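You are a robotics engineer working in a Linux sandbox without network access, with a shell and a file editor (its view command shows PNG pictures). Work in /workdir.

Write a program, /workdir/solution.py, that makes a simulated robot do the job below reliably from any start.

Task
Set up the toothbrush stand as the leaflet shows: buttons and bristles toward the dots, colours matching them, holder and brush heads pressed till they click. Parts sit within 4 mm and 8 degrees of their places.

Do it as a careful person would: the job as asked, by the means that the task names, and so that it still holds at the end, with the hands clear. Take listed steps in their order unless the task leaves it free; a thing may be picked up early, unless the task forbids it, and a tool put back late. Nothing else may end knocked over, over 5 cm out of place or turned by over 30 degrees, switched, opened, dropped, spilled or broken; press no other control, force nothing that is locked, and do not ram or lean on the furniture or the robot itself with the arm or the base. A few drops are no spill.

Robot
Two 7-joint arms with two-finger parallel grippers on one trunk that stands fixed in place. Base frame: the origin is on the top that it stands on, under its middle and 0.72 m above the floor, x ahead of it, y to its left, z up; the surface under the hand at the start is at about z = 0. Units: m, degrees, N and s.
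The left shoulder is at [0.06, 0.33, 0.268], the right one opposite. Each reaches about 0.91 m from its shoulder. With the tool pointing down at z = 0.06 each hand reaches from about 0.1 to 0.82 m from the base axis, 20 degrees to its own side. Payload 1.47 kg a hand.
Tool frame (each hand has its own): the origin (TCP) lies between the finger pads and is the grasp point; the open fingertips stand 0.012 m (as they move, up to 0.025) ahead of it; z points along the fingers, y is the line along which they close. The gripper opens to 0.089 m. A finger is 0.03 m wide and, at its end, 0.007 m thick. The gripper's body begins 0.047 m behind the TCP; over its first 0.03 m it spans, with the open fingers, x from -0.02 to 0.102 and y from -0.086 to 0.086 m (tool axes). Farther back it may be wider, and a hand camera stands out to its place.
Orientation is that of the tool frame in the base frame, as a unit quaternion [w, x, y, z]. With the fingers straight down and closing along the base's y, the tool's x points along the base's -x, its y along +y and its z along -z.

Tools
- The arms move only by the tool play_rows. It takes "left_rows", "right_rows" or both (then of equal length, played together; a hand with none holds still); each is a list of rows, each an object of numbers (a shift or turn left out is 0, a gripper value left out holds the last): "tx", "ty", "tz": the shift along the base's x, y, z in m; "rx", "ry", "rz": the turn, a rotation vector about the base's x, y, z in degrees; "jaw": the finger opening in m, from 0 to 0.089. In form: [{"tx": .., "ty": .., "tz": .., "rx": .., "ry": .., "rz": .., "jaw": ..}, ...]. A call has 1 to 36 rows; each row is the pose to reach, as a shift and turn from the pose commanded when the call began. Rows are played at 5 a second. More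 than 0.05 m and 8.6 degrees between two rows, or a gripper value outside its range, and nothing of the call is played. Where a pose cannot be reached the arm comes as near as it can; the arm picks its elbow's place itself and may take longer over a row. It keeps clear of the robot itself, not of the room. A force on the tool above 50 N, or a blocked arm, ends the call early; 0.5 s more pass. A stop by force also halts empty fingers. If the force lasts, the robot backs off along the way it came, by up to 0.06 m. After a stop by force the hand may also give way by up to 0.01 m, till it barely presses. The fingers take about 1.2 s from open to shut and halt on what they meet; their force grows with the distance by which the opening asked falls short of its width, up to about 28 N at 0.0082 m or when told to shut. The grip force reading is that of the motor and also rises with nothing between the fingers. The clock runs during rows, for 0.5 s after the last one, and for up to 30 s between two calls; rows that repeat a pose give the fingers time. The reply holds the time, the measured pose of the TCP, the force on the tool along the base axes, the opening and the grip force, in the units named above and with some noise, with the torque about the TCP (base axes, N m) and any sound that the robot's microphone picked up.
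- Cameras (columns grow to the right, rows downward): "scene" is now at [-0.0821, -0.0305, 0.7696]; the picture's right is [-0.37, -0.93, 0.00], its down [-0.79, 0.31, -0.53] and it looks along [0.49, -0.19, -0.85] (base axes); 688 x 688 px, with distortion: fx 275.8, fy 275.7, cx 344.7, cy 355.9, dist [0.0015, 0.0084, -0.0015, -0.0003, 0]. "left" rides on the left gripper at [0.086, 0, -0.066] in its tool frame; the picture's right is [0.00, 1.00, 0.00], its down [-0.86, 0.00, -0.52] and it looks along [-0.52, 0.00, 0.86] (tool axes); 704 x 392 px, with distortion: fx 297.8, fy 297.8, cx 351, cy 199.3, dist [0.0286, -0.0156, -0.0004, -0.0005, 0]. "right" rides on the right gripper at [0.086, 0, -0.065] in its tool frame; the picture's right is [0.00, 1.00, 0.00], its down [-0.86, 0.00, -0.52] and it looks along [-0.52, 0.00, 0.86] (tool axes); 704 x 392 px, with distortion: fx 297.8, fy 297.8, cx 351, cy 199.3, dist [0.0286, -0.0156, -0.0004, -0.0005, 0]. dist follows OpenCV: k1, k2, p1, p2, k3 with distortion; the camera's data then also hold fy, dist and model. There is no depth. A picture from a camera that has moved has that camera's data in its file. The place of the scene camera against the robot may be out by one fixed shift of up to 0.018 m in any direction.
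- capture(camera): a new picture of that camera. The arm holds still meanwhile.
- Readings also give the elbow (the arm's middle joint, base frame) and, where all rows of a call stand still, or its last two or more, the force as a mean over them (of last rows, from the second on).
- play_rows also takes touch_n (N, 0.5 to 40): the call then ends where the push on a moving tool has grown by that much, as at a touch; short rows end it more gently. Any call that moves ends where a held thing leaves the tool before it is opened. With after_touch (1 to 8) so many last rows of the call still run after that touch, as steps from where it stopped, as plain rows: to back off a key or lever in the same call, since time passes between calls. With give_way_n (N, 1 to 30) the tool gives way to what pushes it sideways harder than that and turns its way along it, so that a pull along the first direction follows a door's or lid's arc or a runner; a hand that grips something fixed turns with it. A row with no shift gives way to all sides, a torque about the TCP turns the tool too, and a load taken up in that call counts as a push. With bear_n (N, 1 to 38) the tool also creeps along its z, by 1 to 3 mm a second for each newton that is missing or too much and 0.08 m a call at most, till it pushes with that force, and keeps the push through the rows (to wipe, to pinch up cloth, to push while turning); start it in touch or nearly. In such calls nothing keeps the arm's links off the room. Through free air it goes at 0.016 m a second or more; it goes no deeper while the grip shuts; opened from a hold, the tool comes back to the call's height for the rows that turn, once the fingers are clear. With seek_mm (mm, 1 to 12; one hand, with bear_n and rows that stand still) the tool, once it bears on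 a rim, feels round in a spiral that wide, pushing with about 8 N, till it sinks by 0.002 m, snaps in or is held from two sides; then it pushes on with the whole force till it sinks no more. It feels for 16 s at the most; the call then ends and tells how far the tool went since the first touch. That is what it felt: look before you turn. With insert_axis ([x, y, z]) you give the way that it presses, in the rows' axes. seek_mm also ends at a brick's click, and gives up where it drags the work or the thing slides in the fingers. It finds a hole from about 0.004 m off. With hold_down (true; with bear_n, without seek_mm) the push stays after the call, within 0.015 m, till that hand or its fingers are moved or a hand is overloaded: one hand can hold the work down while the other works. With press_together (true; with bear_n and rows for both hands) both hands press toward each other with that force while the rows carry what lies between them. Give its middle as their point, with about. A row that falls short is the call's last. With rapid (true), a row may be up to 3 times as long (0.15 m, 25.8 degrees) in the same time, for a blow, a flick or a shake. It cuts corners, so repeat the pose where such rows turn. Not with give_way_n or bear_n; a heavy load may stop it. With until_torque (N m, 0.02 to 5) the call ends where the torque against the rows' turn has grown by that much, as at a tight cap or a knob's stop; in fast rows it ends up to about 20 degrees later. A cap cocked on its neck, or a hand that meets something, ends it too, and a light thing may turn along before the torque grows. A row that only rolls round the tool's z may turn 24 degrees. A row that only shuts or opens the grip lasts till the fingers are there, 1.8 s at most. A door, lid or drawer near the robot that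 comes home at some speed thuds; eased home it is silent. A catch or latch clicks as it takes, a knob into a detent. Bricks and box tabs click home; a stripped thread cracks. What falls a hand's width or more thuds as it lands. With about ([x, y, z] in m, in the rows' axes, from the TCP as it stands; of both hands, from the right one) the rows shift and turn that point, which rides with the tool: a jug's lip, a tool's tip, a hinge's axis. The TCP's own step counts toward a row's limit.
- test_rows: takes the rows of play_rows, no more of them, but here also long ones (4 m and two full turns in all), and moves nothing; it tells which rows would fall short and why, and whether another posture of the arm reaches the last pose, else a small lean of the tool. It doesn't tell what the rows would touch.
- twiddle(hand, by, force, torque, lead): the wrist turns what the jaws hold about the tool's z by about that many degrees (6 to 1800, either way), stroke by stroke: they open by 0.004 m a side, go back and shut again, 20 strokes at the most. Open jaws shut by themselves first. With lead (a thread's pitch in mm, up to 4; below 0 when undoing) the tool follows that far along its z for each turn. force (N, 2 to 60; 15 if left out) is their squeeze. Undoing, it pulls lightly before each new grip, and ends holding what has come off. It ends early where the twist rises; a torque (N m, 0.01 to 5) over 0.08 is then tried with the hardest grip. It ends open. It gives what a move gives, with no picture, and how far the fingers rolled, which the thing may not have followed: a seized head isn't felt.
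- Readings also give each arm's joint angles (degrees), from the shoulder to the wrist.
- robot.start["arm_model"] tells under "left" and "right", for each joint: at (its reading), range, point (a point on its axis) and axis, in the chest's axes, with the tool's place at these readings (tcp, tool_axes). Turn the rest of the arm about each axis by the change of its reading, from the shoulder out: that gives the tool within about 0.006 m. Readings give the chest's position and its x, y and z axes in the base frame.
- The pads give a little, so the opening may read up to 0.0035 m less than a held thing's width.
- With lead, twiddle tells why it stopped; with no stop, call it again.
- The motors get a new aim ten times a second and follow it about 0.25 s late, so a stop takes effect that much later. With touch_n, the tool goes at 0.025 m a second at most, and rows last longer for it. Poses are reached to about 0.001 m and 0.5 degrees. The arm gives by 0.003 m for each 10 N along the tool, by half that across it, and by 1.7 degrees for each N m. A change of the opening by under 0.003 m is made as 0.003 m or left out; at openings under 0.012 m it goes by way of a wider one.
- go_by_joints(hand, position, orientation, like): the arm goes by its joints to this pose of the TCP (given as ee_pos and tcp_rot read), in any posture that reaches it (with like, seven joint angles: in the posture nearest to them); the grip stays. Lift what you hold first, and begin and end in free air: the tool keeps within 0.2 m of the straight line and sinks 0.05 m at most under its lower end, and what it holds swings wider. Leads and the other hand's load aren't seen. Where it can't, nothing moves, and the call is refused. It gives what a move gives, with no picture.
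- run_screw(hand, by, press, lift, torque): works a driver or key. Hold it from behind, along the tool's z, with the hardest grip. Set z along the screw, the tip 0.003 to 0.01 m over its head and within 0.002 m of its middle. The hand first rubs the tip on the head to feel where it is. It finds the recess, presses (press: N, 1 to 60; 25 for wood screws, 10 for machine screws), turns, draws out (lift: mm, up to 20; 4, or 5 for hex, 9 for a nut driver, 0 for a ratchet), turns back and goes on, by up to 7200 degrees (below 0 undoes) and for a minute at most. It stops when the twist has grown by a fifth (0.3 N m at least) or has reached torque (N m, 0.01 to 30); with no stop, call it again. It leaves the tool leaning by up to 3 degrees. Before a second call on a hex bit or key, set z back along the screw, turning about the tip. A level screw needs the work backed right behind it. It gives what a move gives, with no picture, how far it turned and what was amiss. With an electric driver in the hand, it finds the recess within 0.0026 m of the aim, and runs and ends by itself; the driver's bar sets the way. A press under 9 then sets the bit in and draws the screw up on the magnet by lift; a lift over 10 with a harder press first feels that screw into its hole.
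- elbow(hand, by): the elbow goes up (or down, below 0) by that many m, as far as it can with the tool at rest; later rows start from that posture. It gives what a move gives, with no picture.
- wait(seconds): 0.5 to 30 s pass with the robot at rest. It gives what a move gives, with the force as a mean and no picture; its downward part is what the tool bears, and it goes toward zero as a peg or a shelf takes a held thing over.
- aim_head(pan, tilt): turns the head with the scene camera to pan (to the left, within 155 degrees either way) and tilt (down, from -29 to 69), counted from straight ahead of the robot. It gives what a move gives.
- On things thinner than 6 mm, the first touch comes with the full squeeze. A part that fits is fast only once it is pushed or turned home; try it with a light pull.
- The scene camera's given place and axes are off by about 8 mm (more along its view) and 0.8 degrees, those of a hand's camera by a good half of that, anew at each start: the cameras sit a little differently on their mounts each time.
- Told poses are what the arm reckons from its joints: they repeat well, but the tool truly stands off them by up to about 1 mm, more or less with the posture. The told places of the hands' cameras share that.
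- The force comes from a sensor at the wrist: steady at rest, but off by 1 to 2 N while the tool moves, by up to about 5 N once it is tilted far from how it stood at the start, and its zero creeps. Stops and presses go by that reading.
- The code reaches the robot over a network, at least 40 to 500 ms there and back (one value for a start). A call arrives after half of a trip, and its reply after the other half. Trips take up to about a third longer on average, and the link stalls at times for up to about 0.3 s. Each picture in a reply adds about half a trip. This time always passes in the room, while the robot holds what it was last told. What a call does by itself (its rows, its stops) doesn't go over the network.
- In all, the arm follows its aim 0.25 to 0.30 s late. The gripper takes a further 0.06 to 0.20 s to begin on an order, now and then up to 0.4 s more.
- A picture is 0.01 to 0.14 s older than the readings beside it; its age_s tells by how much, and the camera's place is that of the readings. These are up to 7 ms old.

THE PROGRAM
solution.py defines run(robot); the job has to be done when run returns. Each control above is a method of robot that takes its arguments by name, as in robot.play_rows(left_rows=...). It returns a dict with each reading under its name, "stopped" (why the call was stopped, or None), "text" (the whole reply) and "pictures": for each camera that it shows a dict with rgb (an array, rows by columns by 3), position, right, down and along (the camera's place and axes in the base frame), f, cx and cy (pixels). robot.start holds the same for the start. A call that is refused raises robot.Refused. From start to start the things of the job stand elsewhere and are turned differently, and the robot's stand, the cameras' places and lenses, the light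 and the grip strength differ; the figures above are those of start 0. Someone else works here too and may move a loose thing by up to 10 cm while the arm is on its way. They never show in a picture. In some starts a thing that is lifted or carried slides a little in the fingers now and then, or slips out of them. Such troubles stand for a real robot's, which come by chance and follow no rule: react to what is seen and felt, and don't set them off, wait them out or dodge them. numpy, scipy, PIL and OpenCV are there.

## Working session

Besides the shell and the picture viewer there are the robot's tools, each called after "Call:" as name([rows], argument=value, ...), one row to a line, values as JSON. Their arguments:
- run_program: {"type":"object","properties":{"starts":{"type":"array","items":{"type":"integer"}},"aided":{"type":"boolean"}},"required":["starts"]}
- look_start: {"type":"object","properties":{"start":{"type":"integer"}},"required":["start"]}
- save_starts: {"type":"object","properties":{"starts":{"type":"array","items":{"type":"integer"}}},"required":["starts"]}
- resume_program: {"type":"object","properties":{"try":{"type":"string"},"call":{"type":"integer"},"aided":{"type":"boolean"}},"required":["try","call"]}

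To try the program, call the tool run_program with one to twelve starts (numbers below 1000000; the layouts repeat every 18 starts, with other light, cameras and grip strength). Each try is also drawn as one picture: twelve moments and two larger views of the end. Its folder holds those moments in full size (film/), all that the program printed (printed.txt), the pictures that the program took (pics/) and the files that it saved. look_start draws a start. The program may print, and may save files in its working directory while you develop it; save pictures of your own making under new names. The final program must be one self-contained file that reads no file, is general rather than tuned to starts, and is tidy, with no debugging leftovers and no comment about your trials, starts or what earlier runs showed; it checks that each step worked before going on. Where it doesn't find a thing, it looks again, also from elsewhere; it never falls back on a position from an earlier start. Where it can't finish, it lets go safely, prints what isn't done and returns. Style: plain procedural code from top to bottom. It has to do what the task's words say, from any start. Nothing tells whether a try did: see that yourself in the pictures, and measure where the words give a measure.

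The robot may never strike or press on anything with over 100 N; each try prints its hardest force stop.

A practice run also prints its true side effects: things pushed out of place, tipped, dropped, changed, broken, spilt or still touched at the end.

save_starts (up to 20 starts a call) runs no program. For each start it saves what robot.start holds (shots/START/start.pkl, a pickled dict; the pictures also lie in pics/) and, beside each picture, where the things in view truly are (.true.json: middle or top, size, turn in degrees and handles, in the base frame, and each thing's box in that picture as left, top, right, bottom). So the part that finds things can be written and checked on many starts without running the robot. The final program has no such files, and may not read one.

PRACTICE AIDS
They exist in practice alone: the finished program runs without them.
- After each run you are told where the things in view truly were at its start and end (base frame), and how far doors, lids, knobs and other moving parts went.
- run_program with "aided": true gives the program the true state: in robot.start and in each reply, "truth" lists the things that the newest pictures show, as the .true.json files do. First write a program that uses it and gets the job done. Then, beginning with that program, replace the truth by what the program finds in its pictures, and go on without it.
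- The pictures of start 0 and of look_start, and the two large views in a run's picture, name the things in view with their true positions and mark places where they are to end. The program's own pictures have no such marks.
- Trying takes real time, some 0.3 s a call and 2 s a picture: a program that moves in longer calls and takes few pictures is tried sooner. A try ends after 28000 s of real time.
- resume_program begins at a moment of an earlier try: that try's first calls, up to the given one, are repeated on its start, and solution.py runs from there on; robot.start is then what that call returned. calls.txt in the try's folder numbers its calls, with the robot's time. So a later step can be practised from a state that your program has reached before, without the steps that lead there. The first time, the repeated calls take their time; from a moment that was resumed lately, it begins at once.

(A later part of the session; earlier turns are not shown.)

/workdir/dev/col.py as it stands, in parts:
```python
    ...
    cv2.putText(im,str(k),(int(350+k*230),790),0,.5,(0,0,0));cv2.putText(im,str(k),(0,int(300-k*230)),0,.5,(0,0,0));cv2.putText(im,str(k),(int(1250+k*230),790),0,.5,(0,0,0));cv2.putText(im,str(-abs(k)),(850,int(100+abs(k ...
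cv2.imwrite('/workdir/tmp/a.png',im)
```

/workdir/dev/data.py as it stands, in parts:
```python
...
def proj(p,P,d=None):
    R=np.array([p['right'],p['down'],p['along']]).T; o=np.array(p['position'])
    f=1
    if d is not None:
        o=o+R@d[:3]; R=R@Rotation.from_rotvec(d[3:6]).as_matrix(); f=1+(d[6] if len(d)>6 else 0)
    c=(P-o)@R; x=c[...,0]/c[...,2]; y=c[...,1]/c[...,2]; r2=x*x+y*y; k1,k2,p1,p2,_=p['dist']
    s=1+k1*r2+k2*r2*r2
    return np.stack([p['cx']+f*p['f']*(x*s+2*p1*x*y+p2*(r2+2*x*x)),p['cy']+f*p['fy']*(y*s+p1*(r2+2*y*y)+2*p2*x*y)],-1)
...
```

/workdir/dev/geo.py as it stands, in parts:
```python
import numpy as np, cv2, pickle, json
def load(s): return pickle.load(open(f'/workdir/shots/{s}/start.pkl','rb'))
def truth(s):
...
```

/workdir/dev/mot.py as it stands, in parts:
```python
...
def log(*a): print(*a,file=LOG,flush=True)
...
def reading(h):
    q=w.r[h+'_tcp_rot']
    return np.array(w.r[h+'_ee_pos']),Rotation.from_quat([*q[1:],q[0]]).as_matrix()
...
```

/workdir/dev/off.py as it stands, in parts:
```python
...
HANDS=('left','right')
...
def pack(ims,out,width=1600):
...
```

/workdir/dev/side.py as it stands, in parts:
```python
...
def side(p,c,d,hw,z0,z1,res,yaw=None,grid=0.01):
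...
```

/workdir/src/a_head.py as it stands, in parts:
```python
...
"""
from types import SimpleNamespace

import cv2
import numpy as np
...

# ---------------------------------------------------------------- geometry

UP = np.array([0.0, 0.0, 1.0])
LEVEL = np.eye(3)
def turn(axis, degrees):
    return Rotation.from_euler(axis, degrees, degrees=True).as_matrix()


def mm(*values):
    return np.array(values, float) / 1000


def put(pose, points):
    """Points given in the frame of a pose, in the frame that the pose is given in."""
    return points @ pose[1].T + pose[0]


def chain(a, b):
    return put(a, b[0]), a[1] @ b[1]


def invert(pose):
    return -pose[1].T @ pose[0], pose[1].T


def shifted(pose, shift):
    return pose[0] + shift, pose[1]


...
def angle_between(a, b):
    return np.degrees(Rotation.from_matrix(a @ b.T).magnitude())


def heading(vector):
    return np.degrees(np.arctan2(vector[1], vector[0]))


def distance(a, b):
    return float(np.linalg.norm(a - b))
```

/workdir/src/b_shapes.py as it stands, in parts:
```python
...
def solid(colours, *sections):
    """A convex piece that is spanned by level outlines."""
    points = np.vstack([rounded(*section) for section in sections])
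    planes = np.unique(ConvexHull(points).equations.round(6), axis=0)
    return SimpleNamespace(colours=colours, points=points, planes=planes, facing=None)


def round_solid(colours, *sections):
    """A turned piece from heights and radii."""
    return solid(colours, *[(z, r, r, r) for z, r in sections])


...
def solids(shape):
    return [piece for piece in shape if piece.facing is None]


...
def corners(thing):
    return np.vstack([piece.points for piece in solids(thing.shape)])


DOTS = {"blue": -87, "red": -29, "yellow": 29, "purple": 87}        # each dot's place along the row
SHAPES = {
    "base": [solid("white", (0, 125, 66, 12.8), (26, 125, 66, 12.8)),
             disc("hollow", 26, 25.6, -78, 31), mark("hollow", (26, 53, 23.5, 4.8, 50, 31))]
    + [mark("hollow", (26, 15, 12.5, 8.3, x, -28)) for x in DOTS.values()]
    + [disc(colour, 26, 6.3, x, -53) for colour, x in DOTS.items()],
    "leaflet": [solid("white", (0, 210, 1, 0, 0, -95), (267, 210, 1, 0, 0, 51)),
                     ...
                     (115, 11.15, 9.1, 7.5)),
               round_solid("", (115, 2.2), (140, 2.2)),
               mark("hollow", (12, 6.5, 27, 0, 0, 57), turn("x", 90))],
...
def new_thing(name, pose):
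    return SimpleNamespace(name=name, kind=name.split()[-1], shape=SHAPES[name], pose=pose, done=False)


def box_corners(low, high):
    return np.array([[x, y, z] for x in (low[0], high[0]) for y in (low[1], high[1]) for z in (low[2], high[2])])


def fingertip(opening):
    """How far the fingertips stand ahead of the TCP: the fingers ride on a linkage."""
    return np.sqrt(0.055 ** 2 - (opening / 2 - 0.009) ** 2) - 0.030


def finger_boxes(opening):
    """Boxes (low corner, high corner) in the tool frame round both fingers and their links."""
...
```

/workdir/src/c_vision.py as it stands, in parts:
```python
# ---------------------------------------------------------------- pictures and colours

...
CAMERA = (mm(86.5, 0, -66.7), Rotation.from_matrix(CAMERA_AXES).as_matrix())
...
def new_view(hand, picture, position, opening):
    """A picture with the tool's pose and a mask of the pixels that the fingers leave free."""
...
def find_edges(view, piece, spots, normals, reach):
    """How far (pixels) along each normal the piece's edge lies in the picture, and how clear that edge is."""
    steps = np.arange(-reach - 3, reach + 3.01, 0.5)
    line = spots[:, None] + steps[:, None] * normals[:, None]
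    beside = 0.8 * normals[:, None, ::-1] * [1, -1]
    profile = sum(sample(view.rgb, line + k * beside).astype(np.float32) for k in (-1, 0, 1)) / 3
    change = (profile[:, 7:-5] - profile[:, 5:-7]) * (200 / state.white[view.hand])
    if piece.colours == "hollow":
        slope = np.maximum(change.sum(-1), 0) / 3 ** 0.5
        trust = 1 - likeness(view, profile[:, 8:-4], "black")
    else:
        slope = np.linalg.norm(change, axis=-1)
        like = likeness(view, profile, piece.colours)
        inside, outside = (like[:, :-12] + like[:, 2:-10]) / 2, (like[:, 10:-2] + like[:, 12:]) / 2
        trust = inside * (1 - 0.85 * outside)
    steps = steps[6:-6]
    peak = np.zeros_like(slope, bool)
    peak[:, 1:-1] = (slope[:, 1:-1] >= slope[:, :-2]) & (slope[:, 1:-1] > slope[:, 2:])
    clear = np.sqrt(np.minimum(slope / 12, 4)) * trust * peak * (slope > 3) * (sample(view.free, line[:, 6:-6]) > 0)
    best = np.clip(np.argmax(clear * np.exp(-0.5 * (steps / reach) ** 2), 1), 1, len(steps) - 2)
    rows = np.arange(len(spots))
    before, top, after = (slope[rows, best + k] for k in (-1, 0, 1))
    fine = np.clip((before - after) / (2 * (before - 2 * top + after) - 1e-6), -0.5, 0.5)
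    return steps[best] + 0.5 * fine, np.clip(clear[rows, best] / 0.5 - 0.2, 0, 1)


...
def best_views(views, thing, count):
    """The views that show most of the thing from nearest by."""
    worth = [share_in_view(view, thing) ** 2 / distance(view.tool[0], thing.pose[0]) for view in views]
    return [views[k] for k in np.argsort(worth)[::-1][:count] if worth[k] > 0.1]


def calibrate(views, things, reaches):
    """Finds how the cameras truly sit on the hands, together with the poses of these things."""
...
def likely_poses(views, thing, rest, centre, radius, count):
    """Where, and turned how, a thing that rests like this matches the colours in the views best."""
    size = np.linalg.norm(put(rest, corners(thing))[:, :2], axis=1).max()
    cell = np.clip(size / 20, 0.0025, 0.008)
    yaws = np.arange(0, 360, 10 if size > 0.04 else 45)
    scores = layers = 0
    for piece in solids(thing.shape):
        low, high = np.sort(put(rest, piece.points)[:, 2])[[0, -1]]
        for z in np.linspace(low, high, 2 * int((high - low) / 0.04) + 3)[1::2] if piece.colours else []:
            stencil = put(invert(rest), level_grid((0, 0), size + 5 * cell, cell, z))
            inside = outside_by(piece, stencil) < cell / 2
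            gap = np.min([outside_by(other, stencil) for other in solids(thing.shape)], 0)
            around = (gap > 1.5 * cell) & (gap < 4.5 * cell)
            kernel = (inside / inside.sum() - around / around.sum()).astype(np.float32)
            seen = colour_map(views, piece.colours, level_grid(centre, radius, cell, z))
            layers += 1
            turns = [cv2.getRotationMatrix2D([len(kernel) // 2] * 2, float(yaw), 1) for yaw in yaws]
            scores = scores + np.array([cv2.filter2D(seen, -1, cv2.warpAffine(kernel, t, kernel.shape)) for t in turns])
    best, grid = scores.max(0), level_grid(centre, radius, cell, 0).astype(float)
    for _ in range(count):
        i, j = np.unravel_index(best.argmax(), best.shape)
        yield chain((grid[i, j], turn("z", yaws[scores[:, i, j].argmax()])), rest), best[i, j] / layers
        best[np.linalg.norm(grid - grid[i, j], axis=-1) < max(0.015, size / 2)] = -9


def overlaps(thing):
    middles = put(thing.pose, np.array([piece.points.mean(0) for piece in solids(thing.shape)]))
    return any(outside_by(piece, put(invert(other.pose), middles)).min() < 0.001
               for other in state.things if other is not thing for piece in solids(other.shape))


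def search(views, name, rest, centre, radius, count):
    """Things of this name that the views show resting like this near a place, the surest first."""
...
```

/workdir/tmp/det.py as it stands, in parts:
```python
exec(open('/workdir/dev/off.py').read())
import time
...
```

```bash
cd /workdir; sed -n '5,7p;40,41p' runs/010_start19/log.txt | cut -c1-700; python - <<'E'
import re,numpy as np
R={}
for l in open('/workdir/runs/010_start19/log.txt'):
    if not l.startswith('T '): continue
    _,z,phi,tilt,name,t=l.split(' ',5)
    rs=np.arange(.35,.04,-.01) if name=='in' else np.arange(.56,.9,.01)
    m=re.search(r'short: rows? (\d+)',t)
    k=int(m.group(1)) if m else 99
    why=re.search(r'\(row \d+: ([^;)]*)',t)
    R[z,phi,tilt,name]=('--' if k<=2 else 'all' if k==99 else '%02d'%round(rs[k-3]*100))
for z in ('0.025','0.11','0.16','0.22','0.33'):
    print('z',z,'  tilts -30 -15 0 15 30 50')
    for phi in ('180','135','90','45','270'): print('  ',phi.rjust(3),*[R[z,phi,t,'in']+'/'+R[z,phi,t,'out'] for t in('-30','-15','0','15','30','50')])
E
```

```text
t17.3 left [0.4105 0.3303 0.3501] yt[180.   0.] off 0.6 0.3 F[-0.1, 0.0, 0.0] jaw 0.0889 0.1 q[ -2 -24   2 121   0  84  -1]  
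T 0.025 180 -30 in 'left hand would fall short: row 14, 15, 16, 17, 18, 19, 20, 21, 22, 23, 24, 25, 26, 27, 28, 29, 30, 31, 32 (row 14: joint 4, 6 at its end (1 is at the shoulder); short by 0.012 m and 0.0 degrees; no clear posture reaches the last pose from here)'
T 0.025 180 -30 out 'left hand would fall short: row 30, 31, 32, 33, 34, 35 (row 30: the arm is stretched; short by 0.006 m and 0.0 degrees; no clear posture reaches the last pose from here)'
T 0.025 90 50 in "left hand would fall short: row 22, 23, 24, 25, 26, 27, 28, 29, 30, 31, 32 (row 22: the arm would meet the robot's body; short by 0.004 m and 0.0 degrees; no clear posture reaches the last pose from here)"
T 0.025 90 50 out 'left hand would fall short: row 16, 17, 18, 19, 20, 21, 22, 23, 24, 25, 26, 27, 28, 29, 30, 31, 32, 33, 34, 35 (row 16: the arm is stretched; short by 0.007 m and 0.0 degrees; no clear posture reaches the last pose from here)'
z 0.025   tilts -30 -15 0 15 30 50
   180 24/83 23/78 18/72 11/66 08/-- 08/--
   135 23/80 21/76 18/72 14/67 13/-- 13/--
    90 17/71 17/72 18/72 17/72 17/71 16/69
    45 13/-- 13/67 18/72 22/77 23/80 21/83
   270 17/71 17/72 18/72 17/72 18/71 16/69
z 0.11   tilts -30 -15 0 15 30 50
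   180 29/84 22/78 13/72 10/65 08/-- 08/--
   135 23/80 19/76 13/72 12/67 12/-- 12/--
    90 15/71 16/71 16/72 15/71 15/71 14/70
    45 12/-- 12/67 13/72 18/76 23/80 24/83
   270 15/71 17/71 17/72 16/71 15/71 15/70
z 0.16   tilts -30 -15 0 15 30 50
   180 26/83 16/77 13/71 10/64 08/-- 08/--
   135 20/80 14/75 12/71 12/66 12/-- 12/--
    90 15/70 15/71 15/71 15/71 15/70 14/69
    45 12/-- 13/66 13/71 15/75 17/80 19/83
   270 15/70 15/71 15/71 15/71 15/70 14/69
z 0.22   tilts -30 -15 0 15 30 50
   180 19/82 15/76 12/69 08/62 07/-- 07/--
   135 15/78 13/74 13/69 11/64 11/-- 11/--
    90 16/69 16/69 16/69 16/69 15/69 14/68
    45 11/-- 11/64 13/69 14/74 16/79 18/83
   270 15/69 15/69 15/69 15/69 15/69 14/68
z 0.33   tilts -30 -15 0 15 30 50
   180 all/79 all/72 all/64 all/57 all/-- all/--
   135 06/75 06/70 all/64 all/59 all/-- all/--
    90 10/65 08/65 10/64 08/65 08/65 09/65
    45 08/-- 08/59 09/64 09/70 09/75 08/81
   270 09/65 08/65 09/64 09/65 09/65 09/65
```

```bash
cd /workdir
cat > tmp/t.py <<'E'
exec(open('/workdir/dev/off.py').read())
B=finger_boxes(.0887)+[(mm(-20,-86,-77),mm(20,86,-47)),(mm(20,-45,-110),mm(102,45,-47)),(mm(-38,-50,-170),mm(38,50,-77)),(mm(-45,-45,-300),mm(45,45,-170))]
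ims=[]
for s in (0,1,3,5,9,13):
    st=pickle.load(open(f'shots/{s}/start.pkl','rb')); p=st['pictures']['scene']
    for h in HANDS:
        q=st[h+'_tcp_rot']; T=(np.array(st[h+'_ee_pos']),Rotation.from_quat([*q[1:],q[0]]).as_matrix())
        from data import proj
        c=proj(p,put(T,mm(20,0,-70))); x,y=int(c[0]),int(c[1]); r=70
        if not(r<x<688-r and r<y<688-r): continue
        im=cv2.resize(p['rgb'][y-r:y+r,x-r:x+r,::-1],None,fx=2.8,fy=2.8,interpolation=cv2.INTER_CUBIC)
        for lo,hi in B[-3:-2]:
            cv2.polylines(im,[cv2.convexHull(((proj(p,put(T,box_corners(lo,hi)))-[x-r,y-r])*2.8).astype(np.int32))],True,(0,255,0),1)
        ims.append(im)
pack(ims[:12],'tmp/a.png',1600)
E
python tmp/t.py
```

```text
(no output)
```

View /workdir/tmp/a.png

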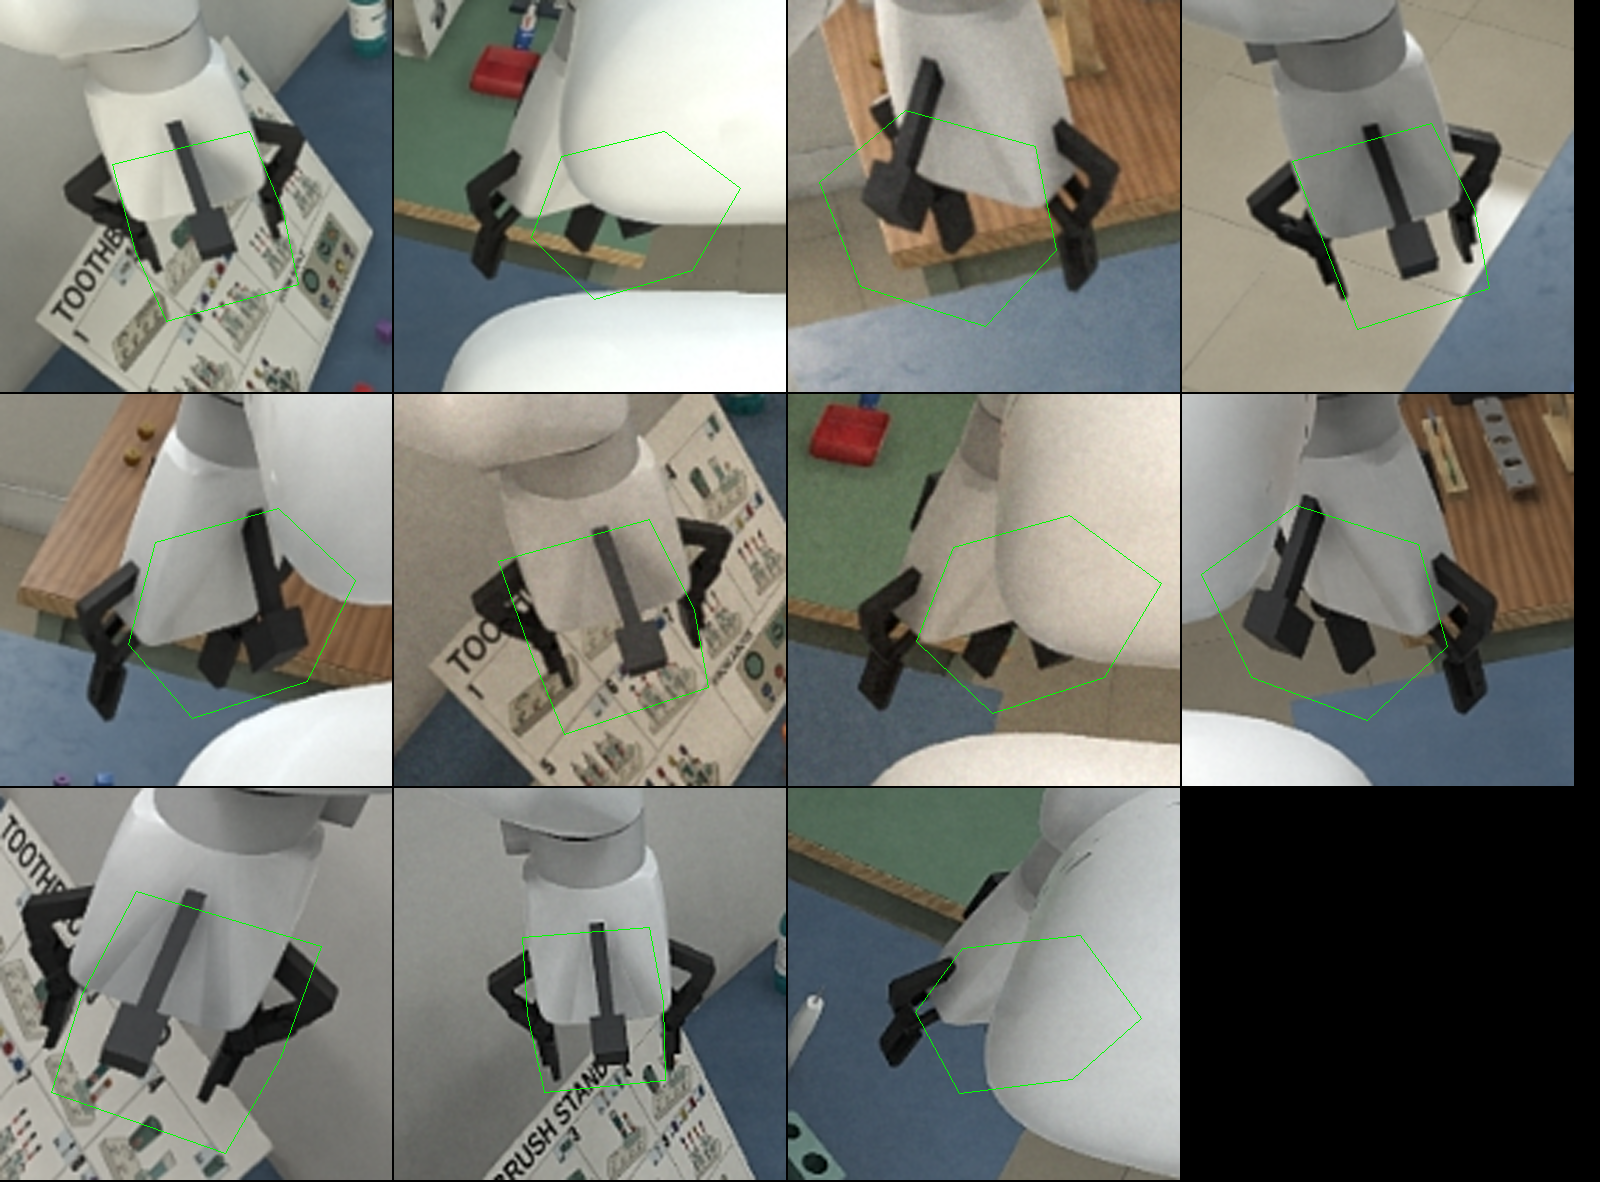

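```bash
cd /workdir; python - <<'E'
s=open('/workdir/src/a_head.py').read()
s=s.replace('''from types import SimpleNamespace

''','')
s=s.replace('''# ---------------------------------------------------------------- geometry
''','''
class Record:
    """A bundle of named values."""

    def __init__(self, **values):
        self.__dict__.update(values)


class Trouble(Exception):
    """A step did not work out."""


HANDS = ("left", "right")
state = Record()

# ---------------------------------------------------------------- geometry
''')
open('/workdir/src/a_head.py','w').write(s)
for f in ('b_shapes','c_vision'):
    s=open(f'/workdir/src/{f}.py').read().replace('SimpleNamespace','Record'); open(f'/workdir/src/{f}.py','w').write(s)
s=open('/workdir/dev/off.py').read().replace('SimpleNamespace','Record'); open('/workdir/dev/off.py','w').write(s)
s=open('/workdir/src/b_shapes.py').read()
s=s.replace('round_solid("", (115, 2.2), (140, 2.2))','round_solid("any", (115, 2.2), (139.3, 2.2), (140, 1.5))')
open('/workdir/src/b_shapes.py','w').write(s)
s=open('/workdir/src/c_vision.py').read()
s=s.replace('''    else:
        slope = np.linalg.norm(change, axis=-1)
        like =''','''    elif piece.colours == "any":
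        slope, trust = np.linalg.norm(change, axis=-1), 0.6
    else:
        slope = np.linalg.norm(change, axis=-1)
        like =''')
s=s.replace("[1::2] if piece.colours else []:","[1::2] if piece.colours not in (\"\", \"any\") else []:")
open('/workdir/src/c_vision.py','w').write(s)
E
cat > src/d_motion.py <<'E'

# ---------------------------------------------------------------- moving the arms

SIDE = {"left": 1, "right": -1}
SHOULDER = {hand: np.array([0.06, 0.33 * SIDE[hand], 0.268]) for hand in HANDS}
WIDE = 0.089
WRIST = 0.25            # from the TCP back to the wrist
REACH = 0.705           # from the shoulder to the wrist


def tool(yaw, tilt=0):
    """Fingers down and leaning by tilt toward yaw; the camera is on the other side."""
    return turn("z", yaw) @ turn("y", -tilt) @ np.diag([-1.0, 1.0, -1.0])


def reading(hand):
    w, x, y, z = state.reply[hand + "_tcp_rot"]
    return np.array(state.reply[hand + "_ee_pos"]), Rotation.from_quat([x, y, z, w]).as_matrix()


def opening(hand):
    return state.reply[hand + "_opening"]


def to_polar(hand, pose):
    """Radius and bearing from the shoulder, height, twist of the wrist against the bearing, and tilt."""
    offset = pose[0] - SHOULDER[hand]
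    yaw = heading(pose[1][:, 1]) - 90
    ahead, _, up = turn("z", -yaw) @ pose[1][:, 2]
    return np.array([np.hypot(*offset[:2]), heading(offset), pose[0][2], (yaw - heading(offset)) % 360,
                     heading((-up, ahead))])


def from_polar(hand, radius, bearing, z, twist, tilt):
    return np.r_[SHOULDER[hand][:2] + radius * turn("z", bearing)[:2, 0], z], tool(bearing + twist, tilt)


def wrist_offset(hand, pose):
    return pose[0] - WRIST * pose[1][:, 2] - SHOULDER[hand]


def drawn_in(hand, pose):
    """The pose, brought nearer to the shoulder if the arm is too short for it."""
    wrist = wrist_offset(hand, pose)
    share = np.sqrt(REACH ** 2 - wrist[2] ** 2) / np.hypot(*wrist[:2])
    return shifted(pose, np.r_[wrist[:2], 0] * min(share - 1, 0))


def line(start, goal, step=0.045):
    shift, spin = goal[0] - start[0], Rotation.from_matrix(goal[1] @ start[1].T).as_rotvec()
    count = int(max(np.linalg.norm(shift) / step, np.degrees(np.linalg.norm(spin)) / 8.3)) + 1
    return [(start[0] + shift * k / count, Rotation.from_rotvec(spin * k / count).as_matrix() @ start[1])
            for k in range(1, count + 1)]


def rows_for(hand, poses):
    position, axes = state.aim[hand]
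    return [dict(zip(("tx", "ty", "tz", "rx", "ry", "rz"),
                     np.r_[p - position, Rotation.from_matrix(r @ axes.T).as_rotvec(degrees=True)].tolist()))
            for p, r in poses]


def reachable(hand, poses):
    """Asks the robot whether the arm can go through these poses."""
    kept = [poses[k] for k in np.unique(np.linspace(0, len(poses) - 1, 36).round().astype(int))]
    try:
        return "fall short" not in state.robot.test_rows(**{hand + "_rows": rows_for(hand, kept)})["text"]
    except state.robot.Refused:
        return False


def play(hand, poses, jaw=None, **options):
    """Plays one row for each pose; gives whether the hand arrived."""
    for first in range(0, len(poses), 36):
        batch = poses[first:first + 36]
        rows = [row if jaw is None else dict(row, jaw=float(jaw)) for row in rows_for(hand, batch)]
        state.reply = state.robot.play_rows(**{hand + "_rows": rows}, **options)
        position, axes = reading(hand)
        kept_axes = angle_between(axes, batch[-1][1]) < 1.5
        if state.reply["stopped"] or "bear_n" in options or not kept_axes or distance(position, batch[-1][0]) > 0.004:
            state.aim[hand] = position, batch[-1][1] if kept_axes else axes
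            return False
        state.aim[hand] = batch[-1]
    return True


def move(hand, goal, step=0.045, **options):
    """Goes straight to a pose, by step a row, and comes to rest there."""
    return play(hand, line(state.aim[hand], goal, step) + [goal] * 2, **options)


def rise(hand, height, step=0.01):
    return move(hand, drawn_in(hand, shifted(state.aim[hand], UP * height)), step)


def set_jaw(hand, width):
    play(hand, [state.aim[hand]] * 2, jaw=np.clip(width, 0, WIDE))


def look(hand):
    picture = state.robot.capture(camera=hand)["pictures"][hand]
    return new_view(hand, picture, reading(hand)[0], opening(hand))


# ---------------------------------------------------------------- keeping clear

def surface(shape):
    """Points all over the outside of a shape."""
    found = []
    for piece in solids(shape):
        size = np.ptp(piece.points, axis=0).max()
        step = np.clip(size / 35, 0.003, 0.012)
        shares = np.linspace(0, 1, int(size / step) + 2)
        weights = np.array([(a, b, 1 - a - b) for a in shares for b in shares if a + b < 1.001])
        points = (weights @ piece.points[ConvexHull(piece.points).simplices]).reshape(-1, 3)
        found.append(points[np.unique((points / step).round() @ [1, 1e3, 1e6], return_index=True)[1]])
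    return np.vstack(found)


SURFACES = {name: surface(shape) for name, shape in SHAPES.items()}
BODY_BOXES = [(mm(-24, -56, -80), mm(24, 56, -47)), (mm(-42, -56, -170), mm(42, 56, -80)),
              (mm(66, -24, -100), mm(115, 24, -44)), (mm(30, -18, -145), mm(100, 18, -80)),
              (mm(-60, -60, -320), mm(60, 60, -170))]


def obstacles(leave_out=None):
    return np.vstack([put(thing.pose, SURFACES[thing.name]) for thing in state.things if thing is not leave_out])


def clearance(points, pose, boxes):
    """The least distance (up to 5 cm) between the points and boxes that ride with a pose."""
    boxes = np.array(boxes)
    local = put(invert(pose), points)
    local = local[np.all((local > boxes.min((0, 1)) - 0.05) & (local < boxes.max((0, 1)) + 0.05), 1), None]
    gaps = np.maximum(np.maximum(boxes[:, 0] - local, local - boxes[:, 1]), 0)
    return float(np.sqrt(np.sum(gaps ** 2, -1).min(initial=0.05 ** 2)))


def lowest(pose, boxes):
    return min(put(pose, box_corners(*box))[:, 2].min() for box in boxes)


def load_box(part, grip):
    points = put(grip, corners(part))
    return points.min(0), points.max(0)


def sweep(hand, keys):
    """Poses through polar keys, a row apart."""
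    poses = []
    for a, b in zip(keys, keys[1:]):
        radius, bearing, z, twist, tilt = b - a
        length = np.linalg.norm([radius, np.radians(bearing) * max(a[0], b[0]), z])
        count = int(max(length / 0.04, np.hypot(bearing + twist, tilt) / 8)) + 1
        poses += [drawn_in(hand, from_polar(hand, *(a + (b - a) * k / count))) for k in range(1, count + 1)]
    return poses


def route(hand, start, goal, boxes, points, twist=180):
    """A free way up, round the shoulder and down again, as low as may be; twist tells how the wrist is wound."""
    a, b = to_polar(hand, start), to_polar(hand, goal)
    a[3] += 360 * round((twist - a[3]) / 360)
    floor = max(pose[0][2] + max(0.16 - lowest(pose, boxes), 0) for pose in (start, goal))
    for z in np.arange(floor, max(floor, 0.45) + 0.01, 0.03):
        above = [np.r_[key[:2], z, key[3:]] for key in (a, b)]
        ends = sweep(hand, [a, above[0]]), sweep(hand, [above[1], b])
        if min(clearance(points, pose, boxes) for pose in ends[0] + ends[1]) < 0.001:
            return None
        for via in ([], [0.3], [0.2]):
            middle = sweep(hand, [above[0]] + [np.r_[r, key[1:]] for r in via for key in above] + [above[1]])
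            if all(clearance(points, pose, boxes) > 0.022 for pose in middle):
                return [start] + ends[0] + ends[0][-1:] + middle + middle[-1:] + ends[1] + [goal]
    return None


def route_from_here(hand, goal, jaw):
    boxes = finger_boxes(opening(hand)) + finger_boxes(jaw) + BODY_BOXES
    if state.held:
        boxes.append(load_box(state.held, state.grip))
    twist = 180 + SIDE[hand] * state.reply[hand + "_joint angles"][6]
    return route(hand, state.aim[hand], goal, boxes, obstacles(state.held), twist)


def travel(hand, goal, jaw=None):
    """Takes the hand, and what it holds, to a pose by a free way."""
    way = route_from_here(hand, goal, opening(hand) if jaw is None else jaw)
    if way is None or not reachable(hand, way):
        raise Trouble("there is no free way for the %s hand" % hand)
    poses = [pose for a, b in zip(way, way[1:]) for pose in line(a, b, 0.049)]
    if not play(hand, poses + [goal] * 3, jaw):
        raise Trouble("the %s hand was stopped on its way" % hand)


def station(hand, radius, outward, z, twist, tilt):
    """A polar pose that is mirrored for the two hands."""
    return from_polar(hand, radius, SIDE[hand] * outward, z, SIDE[hand] * twist, tilt)


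def park(hand):
    """Folds an arm up over its own side of the table."""
    goal = station(hand, 0.25, 50 if hand == state.main else -10, 0.42, 180, 0)
    if distance(state.aim[hand][0], goal[0]) > 0.01:
        travel(hand, goal)


def use(hand):
    """Clears the field for one hand."""
    park(HANDS[1 - HANDS.index(hand)])

E
cat > src/e_find.py <<'E'

# ---------------------------------------------------------------- finding the things

STANDING = (np.zeros(3), LEVEL)
FOUND = 0.45            # the share of its outline that a thing has to show
MAIN_STATIONS = [(0.40, 25, 0.34, -25, -15), (0.50, 0, 0.34, -25, -15), (0.40, -35, 0.34, -25, -15),
                 (0.38, -65, 0.34, -60, -15), (0.38, -60, 0.34, -150, -15), (0.45, -25, 0.34, -180, -15),
                 (0.55, 5, 0.34, -180, -10), (0.45, 30, 0.34, -200, -10)]
OTHER_STATIONS = [(0.42, -65, 0.36, -100, -10), (0.45, -70, 0.36, -30, -10), (0.36, -60, 0.36, -25, 0)]


def view_pose(point, yaw, tilt, gap):
    """The tool's pose from which its camera has a point in clear view below the fingers."""
    axes = tool(yaw, tilt)
    return point - axes @ (gap * turn("y", -10) @ CAMERA[1][:, 2] + CAMERA[0]), axes


def views_from(hand, poses):
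    """Pictures from those of the poses that the hand can get to."""
    use(hand)
    views = []
    for pose in poses:
        try:
            travel(hand, pose, WIDE)
            views.append(look(hand))
        except Trouble:
            continue
    return views


def views_round(hand, point, twists, gap=0.3):
    bearing = heading(point - SHOULDER[hand])
    return views_from(hand, [drawn_in(hand, view_pose(point, bearing + twist, -15, gap)) for twist in twists])


def table_views(hand):
    return views_from(hand, [station(hand, *key) for key in (MAIN_STATIONS if hand == state.main else OTHER_STATIONS)])


def table_middle():
    return np.array([0.3, 0.2 * SIDE[state.main]])


def named(name):
    return [thing for thing in state.things if thing.name == name]


def find_base(views):
    """The base, as it shows to cameras whose true seats are not known yet."""
    trials = []
    for pose, _ in likely_poses(views, new_thing("base", STANDING), STANDING, table_middle(), 0.75, 3):
        for yaw in (0, 180):
            base = new_thing("base", (pose[0], turn("z", yaw) @ pose[1]))
            for view in best_views(views, base, 2):
                trials.append((fit([view], base, (20, 20, 10, 1, 1, 10), (16, 10, 6, 3, 2)), base.pose))
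    support, pose = max(trials, key=lambda trial: trial[0], default=(0, None))
    return new_thing("base", (pose[0] * [1, 1, 0], turn("z", heading(pose[1][:, 0])))) if support > 0.7 else None


def add_found(views, name, wanted, rest=STANDING, centre=None, radius=0.75):
    """Adds things of this name that the views show to the known ones, till there are as many as wanted."""
    if len(named(name)) < wanted:
        for thing in search(views, name, rest, table_middle() if centre is None else centre, radius, wanted + 4):
            if len(named(name)) < wanted and thing.support > (0.3 if name == "leaflet" else FOUND) and not overlaps(thing):
                state.things.append(thing)


def find_things(views):
    for name in ("leaflet", "bottle", "rack", "holder", "tumbler", "tube", "timer"):
        add_found(views, name, 1)
    add_found(views, "handle", 4)
    for rack in named("rack"):
        add_found(views, "head", 4, (mm(0, 0, 8), LEVEL), rack.pose[0], 0.12)
    for colour in DOTS:
        add_found(views, colour + " cover", 1)
        add_found(views, colour + " ring", 1)


def survey():
    """Looks over the table with both hands and finds everything on it."""
    views = table_views(state.main)
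    base = find_base(views)
    if base is None:
        raise Trouble("the base is not to be seen")
    state.things.append(base)
    views += views_round(state.main, base.pose[0], (200, 290, 110, 30))
    calibrate(views, [base], (14, 10, 6, 3, 2))
    add_found(views, "leaflet", 1)
    other = HANDS[1 - HANDS.index(state.main)]
    views += table_views(other)
    calibrate(views, [base], (14, 10, 6, 3, 2))
    find_things(views)
    calibrate(views, [thing for thing in state.things if thing.kind in ("base", "rack", "holder", "handle")], (3, 2))
    state.survey = views

E
cat > src/f_job.py <<'E'

# ---------------------------------------------------------------- choosing a grasp

ANY_YAW = range(0, 360, 15)

# For each kind of part: the hand's yaws round it with the part's width there, the height of the
# fingertips on it, and the turns that leave it looking the same. Lengths in mm.
GRASPS = {
    "holder": ({0: 46, 180: 46}, 24, [0]),
    "tube": ({0: 11, 180: 11}, 86, [0, 180]),
    "timer": ({yaw: 22.6 for yaw in ANY_YAW}, 52, ANY_YAW),
    "tumbler": ({yaw: 58 for yaw in ANY_YAW}, 54, ANY_YAW),
    "handle": ({0: 23.7, 90: 28.9, 180: 23.7, 270: 28.9}, 82, [0]),
    "ring": ({yaw: 18.2 for yaw in ANY_YAW}, 1.2, ANY_YAW),
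    "head": ({90: 10.8, 270: 10.8}, 22, [0]),
    "cover": ({0: 20.4, 90: 16.4, 180: 20.4, 270: 16.4}, 8, [0, 180]),
}
TILTS = (0, 12, -12, 24, -24, 36, -36)
PLAY = 0.014            # by how much the fingers open wider than a part
HOVER = 0.014           # how far above its seat a part is looked at


def grasp_pose(part, yaw, tilt):
    """The tool's pose in the frame of a part that it holds."""
    widths, height, _ = GRASPS[part.kind]
    pad = np.array([np.clip(0.0008 * tilt, -0.011, 0.011), 0, fingertip(widths[yaw] / 1000) - 0.004])
    pose = mm(0, 0, height + 4) - tool(yaw, tilt) @ pad, tool(yaw, tilt)
    sunk = 0.001 - lowest(chain(part.pose, pose), finger_boxes(widths[yaw] / 1000))
    return shifted(pose, UP @ part.pose[1] * max(sunk, 0))


def standoff(part, pose):
    """How far above a grasp the fingers are clear of the part."""
    return max(put(part.pose, corners(part))[:, 2].max() + 0.012 - lowest(pose, finger_boxes(0.03)), 0.03)


def strain(hand, pose):
    """How awkward a pose is for the arm; infinite where it is out of the question."""
    wrist, twist = wrist_offset(hand, pose), to_polar(hand, pose)[3]
    if np.linalg.norm(wrist) > REACH or np.hypot(*wrist[:2]) < 0.12 or not 22 < twist < 338:
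        return np.inf
    return (abs(twist - 180) / 160) ** 4 + max(0.24 - np.hypot(*wrist[:2]), 0) * 25 + max(np.linalg.norm(wrist) - 0.67, 0) * 25


def crowding(points, pose, width):
    """How tight it is for the hand to come down to a pose; infinite where there is no room."""
    boxes = finger_boxes(width + PLAY) + BODY_BOXES
    points = points[np.linalg.norm(points[:, :2] - pose[0][:2], axis=1) < 0.3]
    room = min(clearance(points, shifted(pose, UP * lift), boxes) for lift in (0, 0.025))
    if room < 0.0025 or lowest(pose, boxes[2:]) < 0.006:
        return np.inf
    return 3 * max(1 - room / 0.012, 0) ** 2


def options(hand, part, goals):
    """The ways in which a hand could take a part and set it at one of the goals, the best first."""
    points, widths = obstacles(part), GRASPS[part.kind][0]
    found, costs = [], {}

    def cost_at(pose, width):
        key = tuple(np.r_[pose[0], pose[1].ravel()].round(4))
        if key not in costs:
            costs[key] = strain(hand, pose)
            costs[key] += strain(hand, shifted(pose, UP * 0.04)) / 10
            costs[key] += crowding(points, pose, width) if costs[key] < np.inf else 0
        return costs[key]

    for tilt in TILTS:
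        for yaw, width in widths.items():
            grasp = grasp_pose(part, yaw, tilt)
            pick = chain(part.pose, grasp)
            first = cost_at(pick, width / 1000) + abs(tilt) / 10
            for goal in goals if first < np.inf else []:
                place = chain(goal, grasp)
                spin = abs(to_polar(hand, place)[3] - to_polar(hand, pick)[3])
                cost = first + cost_at(place, width / 1000) + spin / 360
                if cost < np.inf:
                    found.append(Record(cost=cost, hand=hand, yaw=yaw, tilt=tilt, width=width / 1000,
                                        goal=goal, pick=pick, place=place))
    return sorted(found, key=lambda plan: plan.cost)


def first_that_works(part, plans, lift):
    """The first of the plans that the robot says it can follow; lift is the height of the approach to the goal."""
    points, failed = obstacles(part), []
    for plan in plans:
        if len(failed) >= 12:
            break
        if any(angle_between(plan.pick[1], other.pick[1]) + angle_between(plan.place[1], other.place[1]) < 20
               and other.tilt == plan.tilt for other in failed):
            continue
        use(plan.hand)
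        above = shifted(plan.pick, UP * standoff(part, plan.pick))
        boxes = finger_boxes(plan.width) + BODY_BOXES + [load_box(part, chain(invert(plan.pick), part.pose))]
        there = route_from_here(plan.hand, above, plan.width + PLAY)
        onward = there and route(plan.hand, above, shifted(plan.place, UP * lift), boxes, points)
        if onward and reachable(plan.hand, there[::3] + [above, plan.pick] + onward[::2] + [plan.place]):
            return plan
        failed.append(plan)
    return None


def goals_for(part, pose):
    return [chain(pose, (np.zeros(3), turn("z", yaw))) for yaw in GRASPS[part.kind][2]]


# ---------------------------------------------------------------- taking and setting down

def refit(view, thing, slack, reaches=(6, 3, 2)):
    """Brings a thing's pose up to date from a picture; gives whether it is where it was thought to be."""
    before = thing.pose
    if fit([view], thing, slack, reaches, LEVEL) > FOUND:
        return True
    thing.pose = before
    return False


def see_grip(view, slack):
    """Measures how the held part sits between the fingers."""
    part = state.held
    part.pose = chain(view.tool, state.grip)
    support = fit([view], part, slack, (8, 4, 2, 2), view.tool[1])
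    state.grip = chain(invert(view.tool), part.pose)
    return support


def take(part, plan):
    hand = plan.hand
    travel(hand, shifted(plan.pick, UP * standoff(part, plan.pick)), plan.width + PLAY)
    if not refit(look(hand), part, (4, 4, 0.3, 0, 0, 8), (10, 6, 3, 2)):
        raise Trouble("the %s is not where it was" % part.name)
    pick = chain(part.pose, grasp_pose(part, plan.yaw, plan.tilt))
    move(hand, shifted(pick, UP * standoff(part, pick)))
    if not move(hand, pick, 0.005, touch_n=5) and distance(reading(hand)[0], pick[0]) > 0.002:
        raise Trouble("the fingers met something above the %s" % part.name)
    set_jaw(hand, plan.width - 0.009)
    if abs(opening(hand) + 0.001 - plan.width) > 0.004:
        raise Trouble("the fingers missed the %s" % part.name)
    grip = chain(invert(reading(hand)), part.pose)
    state.held, state.grip = part, (grip[0] * [1, 0, 1], grip[1])
    rise(hand, 0.03, 0.006)
    see_grip(look(hand), (1, 0.5, 0.5, 1, 2, 2))


def release(hand, width):
    part = state.held
    part.pose = chain(reading(hand), state.grip)
    set_jaw(hand, width + PLAY)
    state.held = None
    rise(hand, standoff(part, reading(hand)))


def see_stand(view):
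    """Measures the base anew; the parts that are on it go along."""
    base = named("base")[0]
    before = invert(base.pose)
    seen = refit(view, base, (2, 2, 0.7, 0.15, 0.15, 1))
    for thing in state.things:
        if thing.done:
            thing.pose = chain(base.pose, chain(before, thing.pose))
    return seen


def line_up(hand, goal, within):
    """Goes to a pose, and makes up for the arm's own error by its reading."""
    aim = goal
    for attempt in range(4):
        move(hand, shifted(aim, UP * 0.0015 * (attempt % 2)), 0.004)
        miss = (goal[0] - reading(hand)[0]) * [1, 1, 0]
        if np.linalg.norm(miss) < within:
            return
        aim = shifted(aim, miss * 0.5)


def seat_pose(seat):
    return chain(seat.host.pose, (seat.mouth - UP * seat.depth, LEVEL))


def insert(part, seat, plan):
    hand = plan.hand
    turned = chain(invert(seat_pose(seat)), plan.goal)

    def home():
        return chain(chain(seat_pose(seat), turned), invert(state.grip))

    if len(GRASPS[part.kind][2]) > 2:
        turned = turned[0], turn("z", heading((seat.host.pose[1].T @ plan.place[1] @ state.grip[1])[:, 0]))
    travel(hand, shifted(home(), UP * (seat.depth + HOVER)))
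    view = look(hand)
    part.pose = chain(view.tool, state.grip)
    see_stand(view)
    if seat.host.kind != "base":
        refit(view, seat.host, (0.5, 0.5, 0.1, 0.2, 0.2, 1), (3, 2, 2))
    see_grip(view, (1, 0.3, 0.5, 0.5, 1, 1))
    line_up(hand, shifted(home(), UP * (seat.depth + 0.002)), 0.0004)
    move(hand, shifted(state.aim[hand], -UP * (seat.depth + 0.006)), 0.0015, touch_n=6)
    if reading(hand)[0][2] - home()[0][2] > seat.depth - 0.003:
        play(hand, [state.aim[hand]] * 10, bear_n=10, seek_mm=3, insert_axis=[0, 0, -1])
    if seat.press:
        play(hand, [state.aim[hand]] * 15, bear_n=seat.press, insert_axis=[0, 0, -1])
        rise(hand, 0.003)
    release(hand, plan.width)
    refit(look(hand), part, (1, 1, 2, 1, 1, 3))
    part.done = True


def set_part(parts, host, mouth, depth, press=0):
    """Sets one of these parts into a seat whose mouth lies at a place (mm) on the host."""
    seat = Record(host=host, mouth=mm(*mouth), depth=depth / 1000, press=press)
    for hand in sorted(HANDS, key=lambda hand: hand != state.main):
        choices = [(part, options(hand, part, goals_for(part, seat_pose(seat)))) for part in parts if not part.done]
        for part, plans in sorted([choice for choice in choices if choice[1]], key=lambda choice: choice[1][0].cost):
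            plan = first_that_works(part, plans, seat.depth + HOVER)
            if plan:
                take(part, plan)
                insert(part, seat, plan)
                return part
    raise Trouble("no hand can set the %s" % parts[0].name)


def begin(robot):
    state.robot, state.reply = robot, robot.start
    state.aim = {hand: reading(hand) for hand in HANDS}
    state.mount = {hand: CAMERA for hand in HANDS}
    state.tables = {hand: [] for hand in HANDS}
    state.white = {hand: np.full(3, 200, np.float32) for hand in HANDS}
    state.main = "left" if robot.start["head pan, tilt"][0] > 0 else "right"
    state.held = state.grip = None
    state.things = [new_thing("post", STANDING)]
    state.things += [new_thing("pedestal", (SHOULDER[hand] * [1, 1, 0], LEVEL)) for hand in HANDS]


def run(robot):
    begin(robot)
    survey()
    base = named("base")[0]
    holder = set_part(named("holder"), base, (50, 31, 26), 20, 30)
    set_part(named("timer"), holder, (28, 0, 36), 32)
    set_part(named("tube"), holder, (-22, 0, 36), 32)
    set_part(named("tumbler"), base, (-78, 31, 26), 15)
    handles = {colour: set_part(named("handle"), base, (x, -28, 26), 22) for colour, x in DOTS.items()}
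    for colour in DOTS:
        set_part(named(colour + " ring"), handles[colour], (0, 0, 140), 25)
    heads = {colour: set_part(named("head"), handles[colour], (0, 0, 140), 17, 25) for colour in DOTS}
    for colour in DOTS:
        set_part(named(colour + " cover"), heads[colour], (0, -3.5, 68), 24)
    park(state.main)
E
cat > dev/wrap.py <<'E'

# ======== development logging (never part of the final file) ========
import pickle as _pk, time as _tm, traceback as _tb, copy as _cp, os as _os
np.set_printoptions(precision=1,suppress=True,linewidth=200)
_LOG=open('log.txt','w'); _D=Record(calls=0,n=0,quiet=0,t=0)
def log(*a): print(f"[{_D.calls} {_D.t:.0f}s]",*a,file=_LOG,flush=True)
def _ps(p):
    z=p[1][:,2]; return f"{p[0]*1000} y{heading(p[1][:,0]):.1f} t{np.degrees(np.arccos(min(1,abs(z[2])))):.1f}"
def _delta(a,b,axes): return f"d{(b[0]-a[0])@axes*1000} r{Rotation.from_matrix(b[1]@a[1].T).as_rotvec(degrees=True)@axes}"
class _Robot:
    def __init__(s,r): s._r=r; s.start=r.start; s.Refused=r.Refused
    def __getattr__(s,name):
        def call(**k):
            _D.calls+=1
            try: r=getattr(s._r,name)(**k)
            except s.Refused as e: log('REFUSED',name,e); raise
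            _D.t=r.get('time_s',_D.t)
            if name=='test_rows':
                if 'fall short' in r['text']: log('  test',r['text'][r['text'].find('('):][:150])
            elif name=='capture': _D.truth=r.get('truth')
            else:
                h='left' if 'left_rows' in k or k.get('hand')=='left' else 'right'; rows=k.get(h+'_rows',[{}])
                extra={q:v for q,v in r.items() if not q.startswith(('left_','right_','chest','head pan','left joints','right joints')) and q not in('stopped','text','time_s','pictures','truth')}
                log(f"  {h[0]} n{len(rows)}",{q:v for q,v in k.items() if 'rows' not in q and q!='insert_axis'} or '',np.array(r[h+'_ee_pos'])*1000,'F',r[h+'_ft_force'],f"jaw {r[h+'_opening']*1000:.1f}/{r[h+'_finger_force']}",(r['stopped'] or '').replace('the commanded pose now lies on the row\'s line, as far along as the tool got','').replace('the force on the tool changed by as much as was asked','touch'),extra or '')
            return r
        return call
def _snap():
    return dict(things=[dict(t.__dict__,shape=None) for t in state.things],mount=dict(state.mount),white=dict(state.white),main=state.main,grip=state.grip,held=None if state.held is None else state.things.index(state.held))
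_look=look
def look(hand):
    v=_look(hand); v.id=_D.calls
    with open('views.pkl','ab') as f: _pk.dump((dict(v.__dict__,rgb=None,free=None),_snap(),_D.truth),f)
    log('  look',hand); return v
_fit=fit
def fit(views,thing,slack,reaches=(6,3,2),axes=None):
    a=thing.pose; s=_fit(views,thing,slack,reaches,axes)
    if not _D.quiet: log(f"    fit {thing.name} s{s:.2f}",_delta(a,thing.pose,views[0].tool[1]),'at',_ps(thing.pose))
    return s
def _wrap(name,before=None,after=None,quiet=0):
    if name not in globals(): return
    f=globals()[name]
    def g(*a,**k):
        if before: before(*a,**k)
        _D.quiet+=quiet; t=_tm.process_time()
        try: r=f(*a,**k)
        except Trouble as e:
            if not getattr(e,'said',0): e.said=1; log('TROUBLE in',name,':',e)
            raise
        finally: _D.quiet-=quiet
        _D.cpu=_tm.process_time()-t
        if after: after(r,*a,**k)
        return r
    globals()[name]=g
_wrap('find_base',quiet=1)
_wrap('search',after=lambda r,v,name,*a:log('  search',name,f"cpu{_D.cpu:.1f}",*[f"{t.match:.2f}/{t.support:.2f}{(t.pose[0][:2]*1000).round()}" for t in r[:6] if t.support>.25]),quiet=1)
_wrap('survey',after=lambda r:[log('  have',t.name,_ps(t.pose)) for t in state.things[3:]]+[log('mount',*[state.mount[h][0]*1000 for h in HANDS])])
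_wrap('first_that_works',after=lambda r,part,plans,*a:log('PLAN',part.name,len(plans),r and f"{r.hand} yaw{r.yaw} tilt{r.tilt} cost{r.cost:.1f} pick{to_polar(r.hand,r.pick)*[100,1,100,1,1]} place{to_polar(r.hand,r.place)*[100,1,100,1,1]}"))
_wrap('travel'); _wrap('take',before=lambda p,*a:log('TAKE',p.name)); _wrap('insert',before=lambda p,*a:log('INSERT',p.name))
_wrap('line_up',before=lambda h,g,*a:log('  goal',g[0]*1000),after=lambda r,h,g,*a:log('  lined',_delta(g,reading(h),g[1])))
_wrap('release',before=lambda h,*a:log('  release: part at',_ps(chain(invert(named('base')[0].pose),chain(reading(h),state.grip))),'in base frame'))
_wrap('set_part',after=lambda r,*a,**k:log('SET',r.name,_ps(chain(invert(named('base')[0].pose),r.pose))))
_run=run
def run(robot):
    try: _run(_Robot(robot))
    except Exception: log(_tb.format_exc()); print(_tb.format_exc()[-300:])
    log('END')
E
cat > dev/build.sh <<'E'
#!/bin/bash
# build.sh dev  -> solution.py with logging ; build.sh final -> clean solution.py
cd /workdir; cat src/*.py > solution.py
[ "$1" = dev ] && cat dev/wrap.py >> solution.py
[ -n "$2" ] && cat $2 >> solution.py
python -c "import ast;ast.parse(open('solution.py').read())" && wc -l solution.py
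E
chmod +x dev/build.sh; dev/build.sh dev; cd tmp; time python -c "
exec(open('../solution.py').read()); print({k:len(v) for k,v in SURFACES.items()})"; cd ..; python tmp/det.py 20 21 2>&1 | tr '|' '\n' | grep -E 'leaf|bottle|head|008'
```

```text
1126 solution.py
{'base': 1714, 'leaflet': 4673, 'post': 7724, 'pedestal': 6022, 'bottle': 5058, 'rack': 1258, 'holder': 2512, 'tube': 1669, 'timer': 894, 'tumbler': 2230, 'handle': 1277, 'head': 410, 'blue ring': 138, 'blue cover': 290, 'red ring': 138, 'red cover': 290, 'yellow ring': 138, 'yellow cover': 290, 'purple ring': 138, 'purple cover': 290}
leaflet 
 bottle 
 head *0.48/0.66[0.65 0.44] *0.42/0.67[0.61 0.4 ] *0.41/0.65[0.57 0.36] *0.45/0.35[ 0.01 -0.04] 0.42/0.32[0.01 0.04] 
 008_start20 30
leaflet 
 bottle 
 head *0.43/0.59[head 1.6 -4] *0.39/0.58[ 0.46 -0.57] *0.40/0.35[ 0.02 -0.04] 
 008_start21 31
real	0m0.732s
user	0m0.780s
sys	0m0.096s
```

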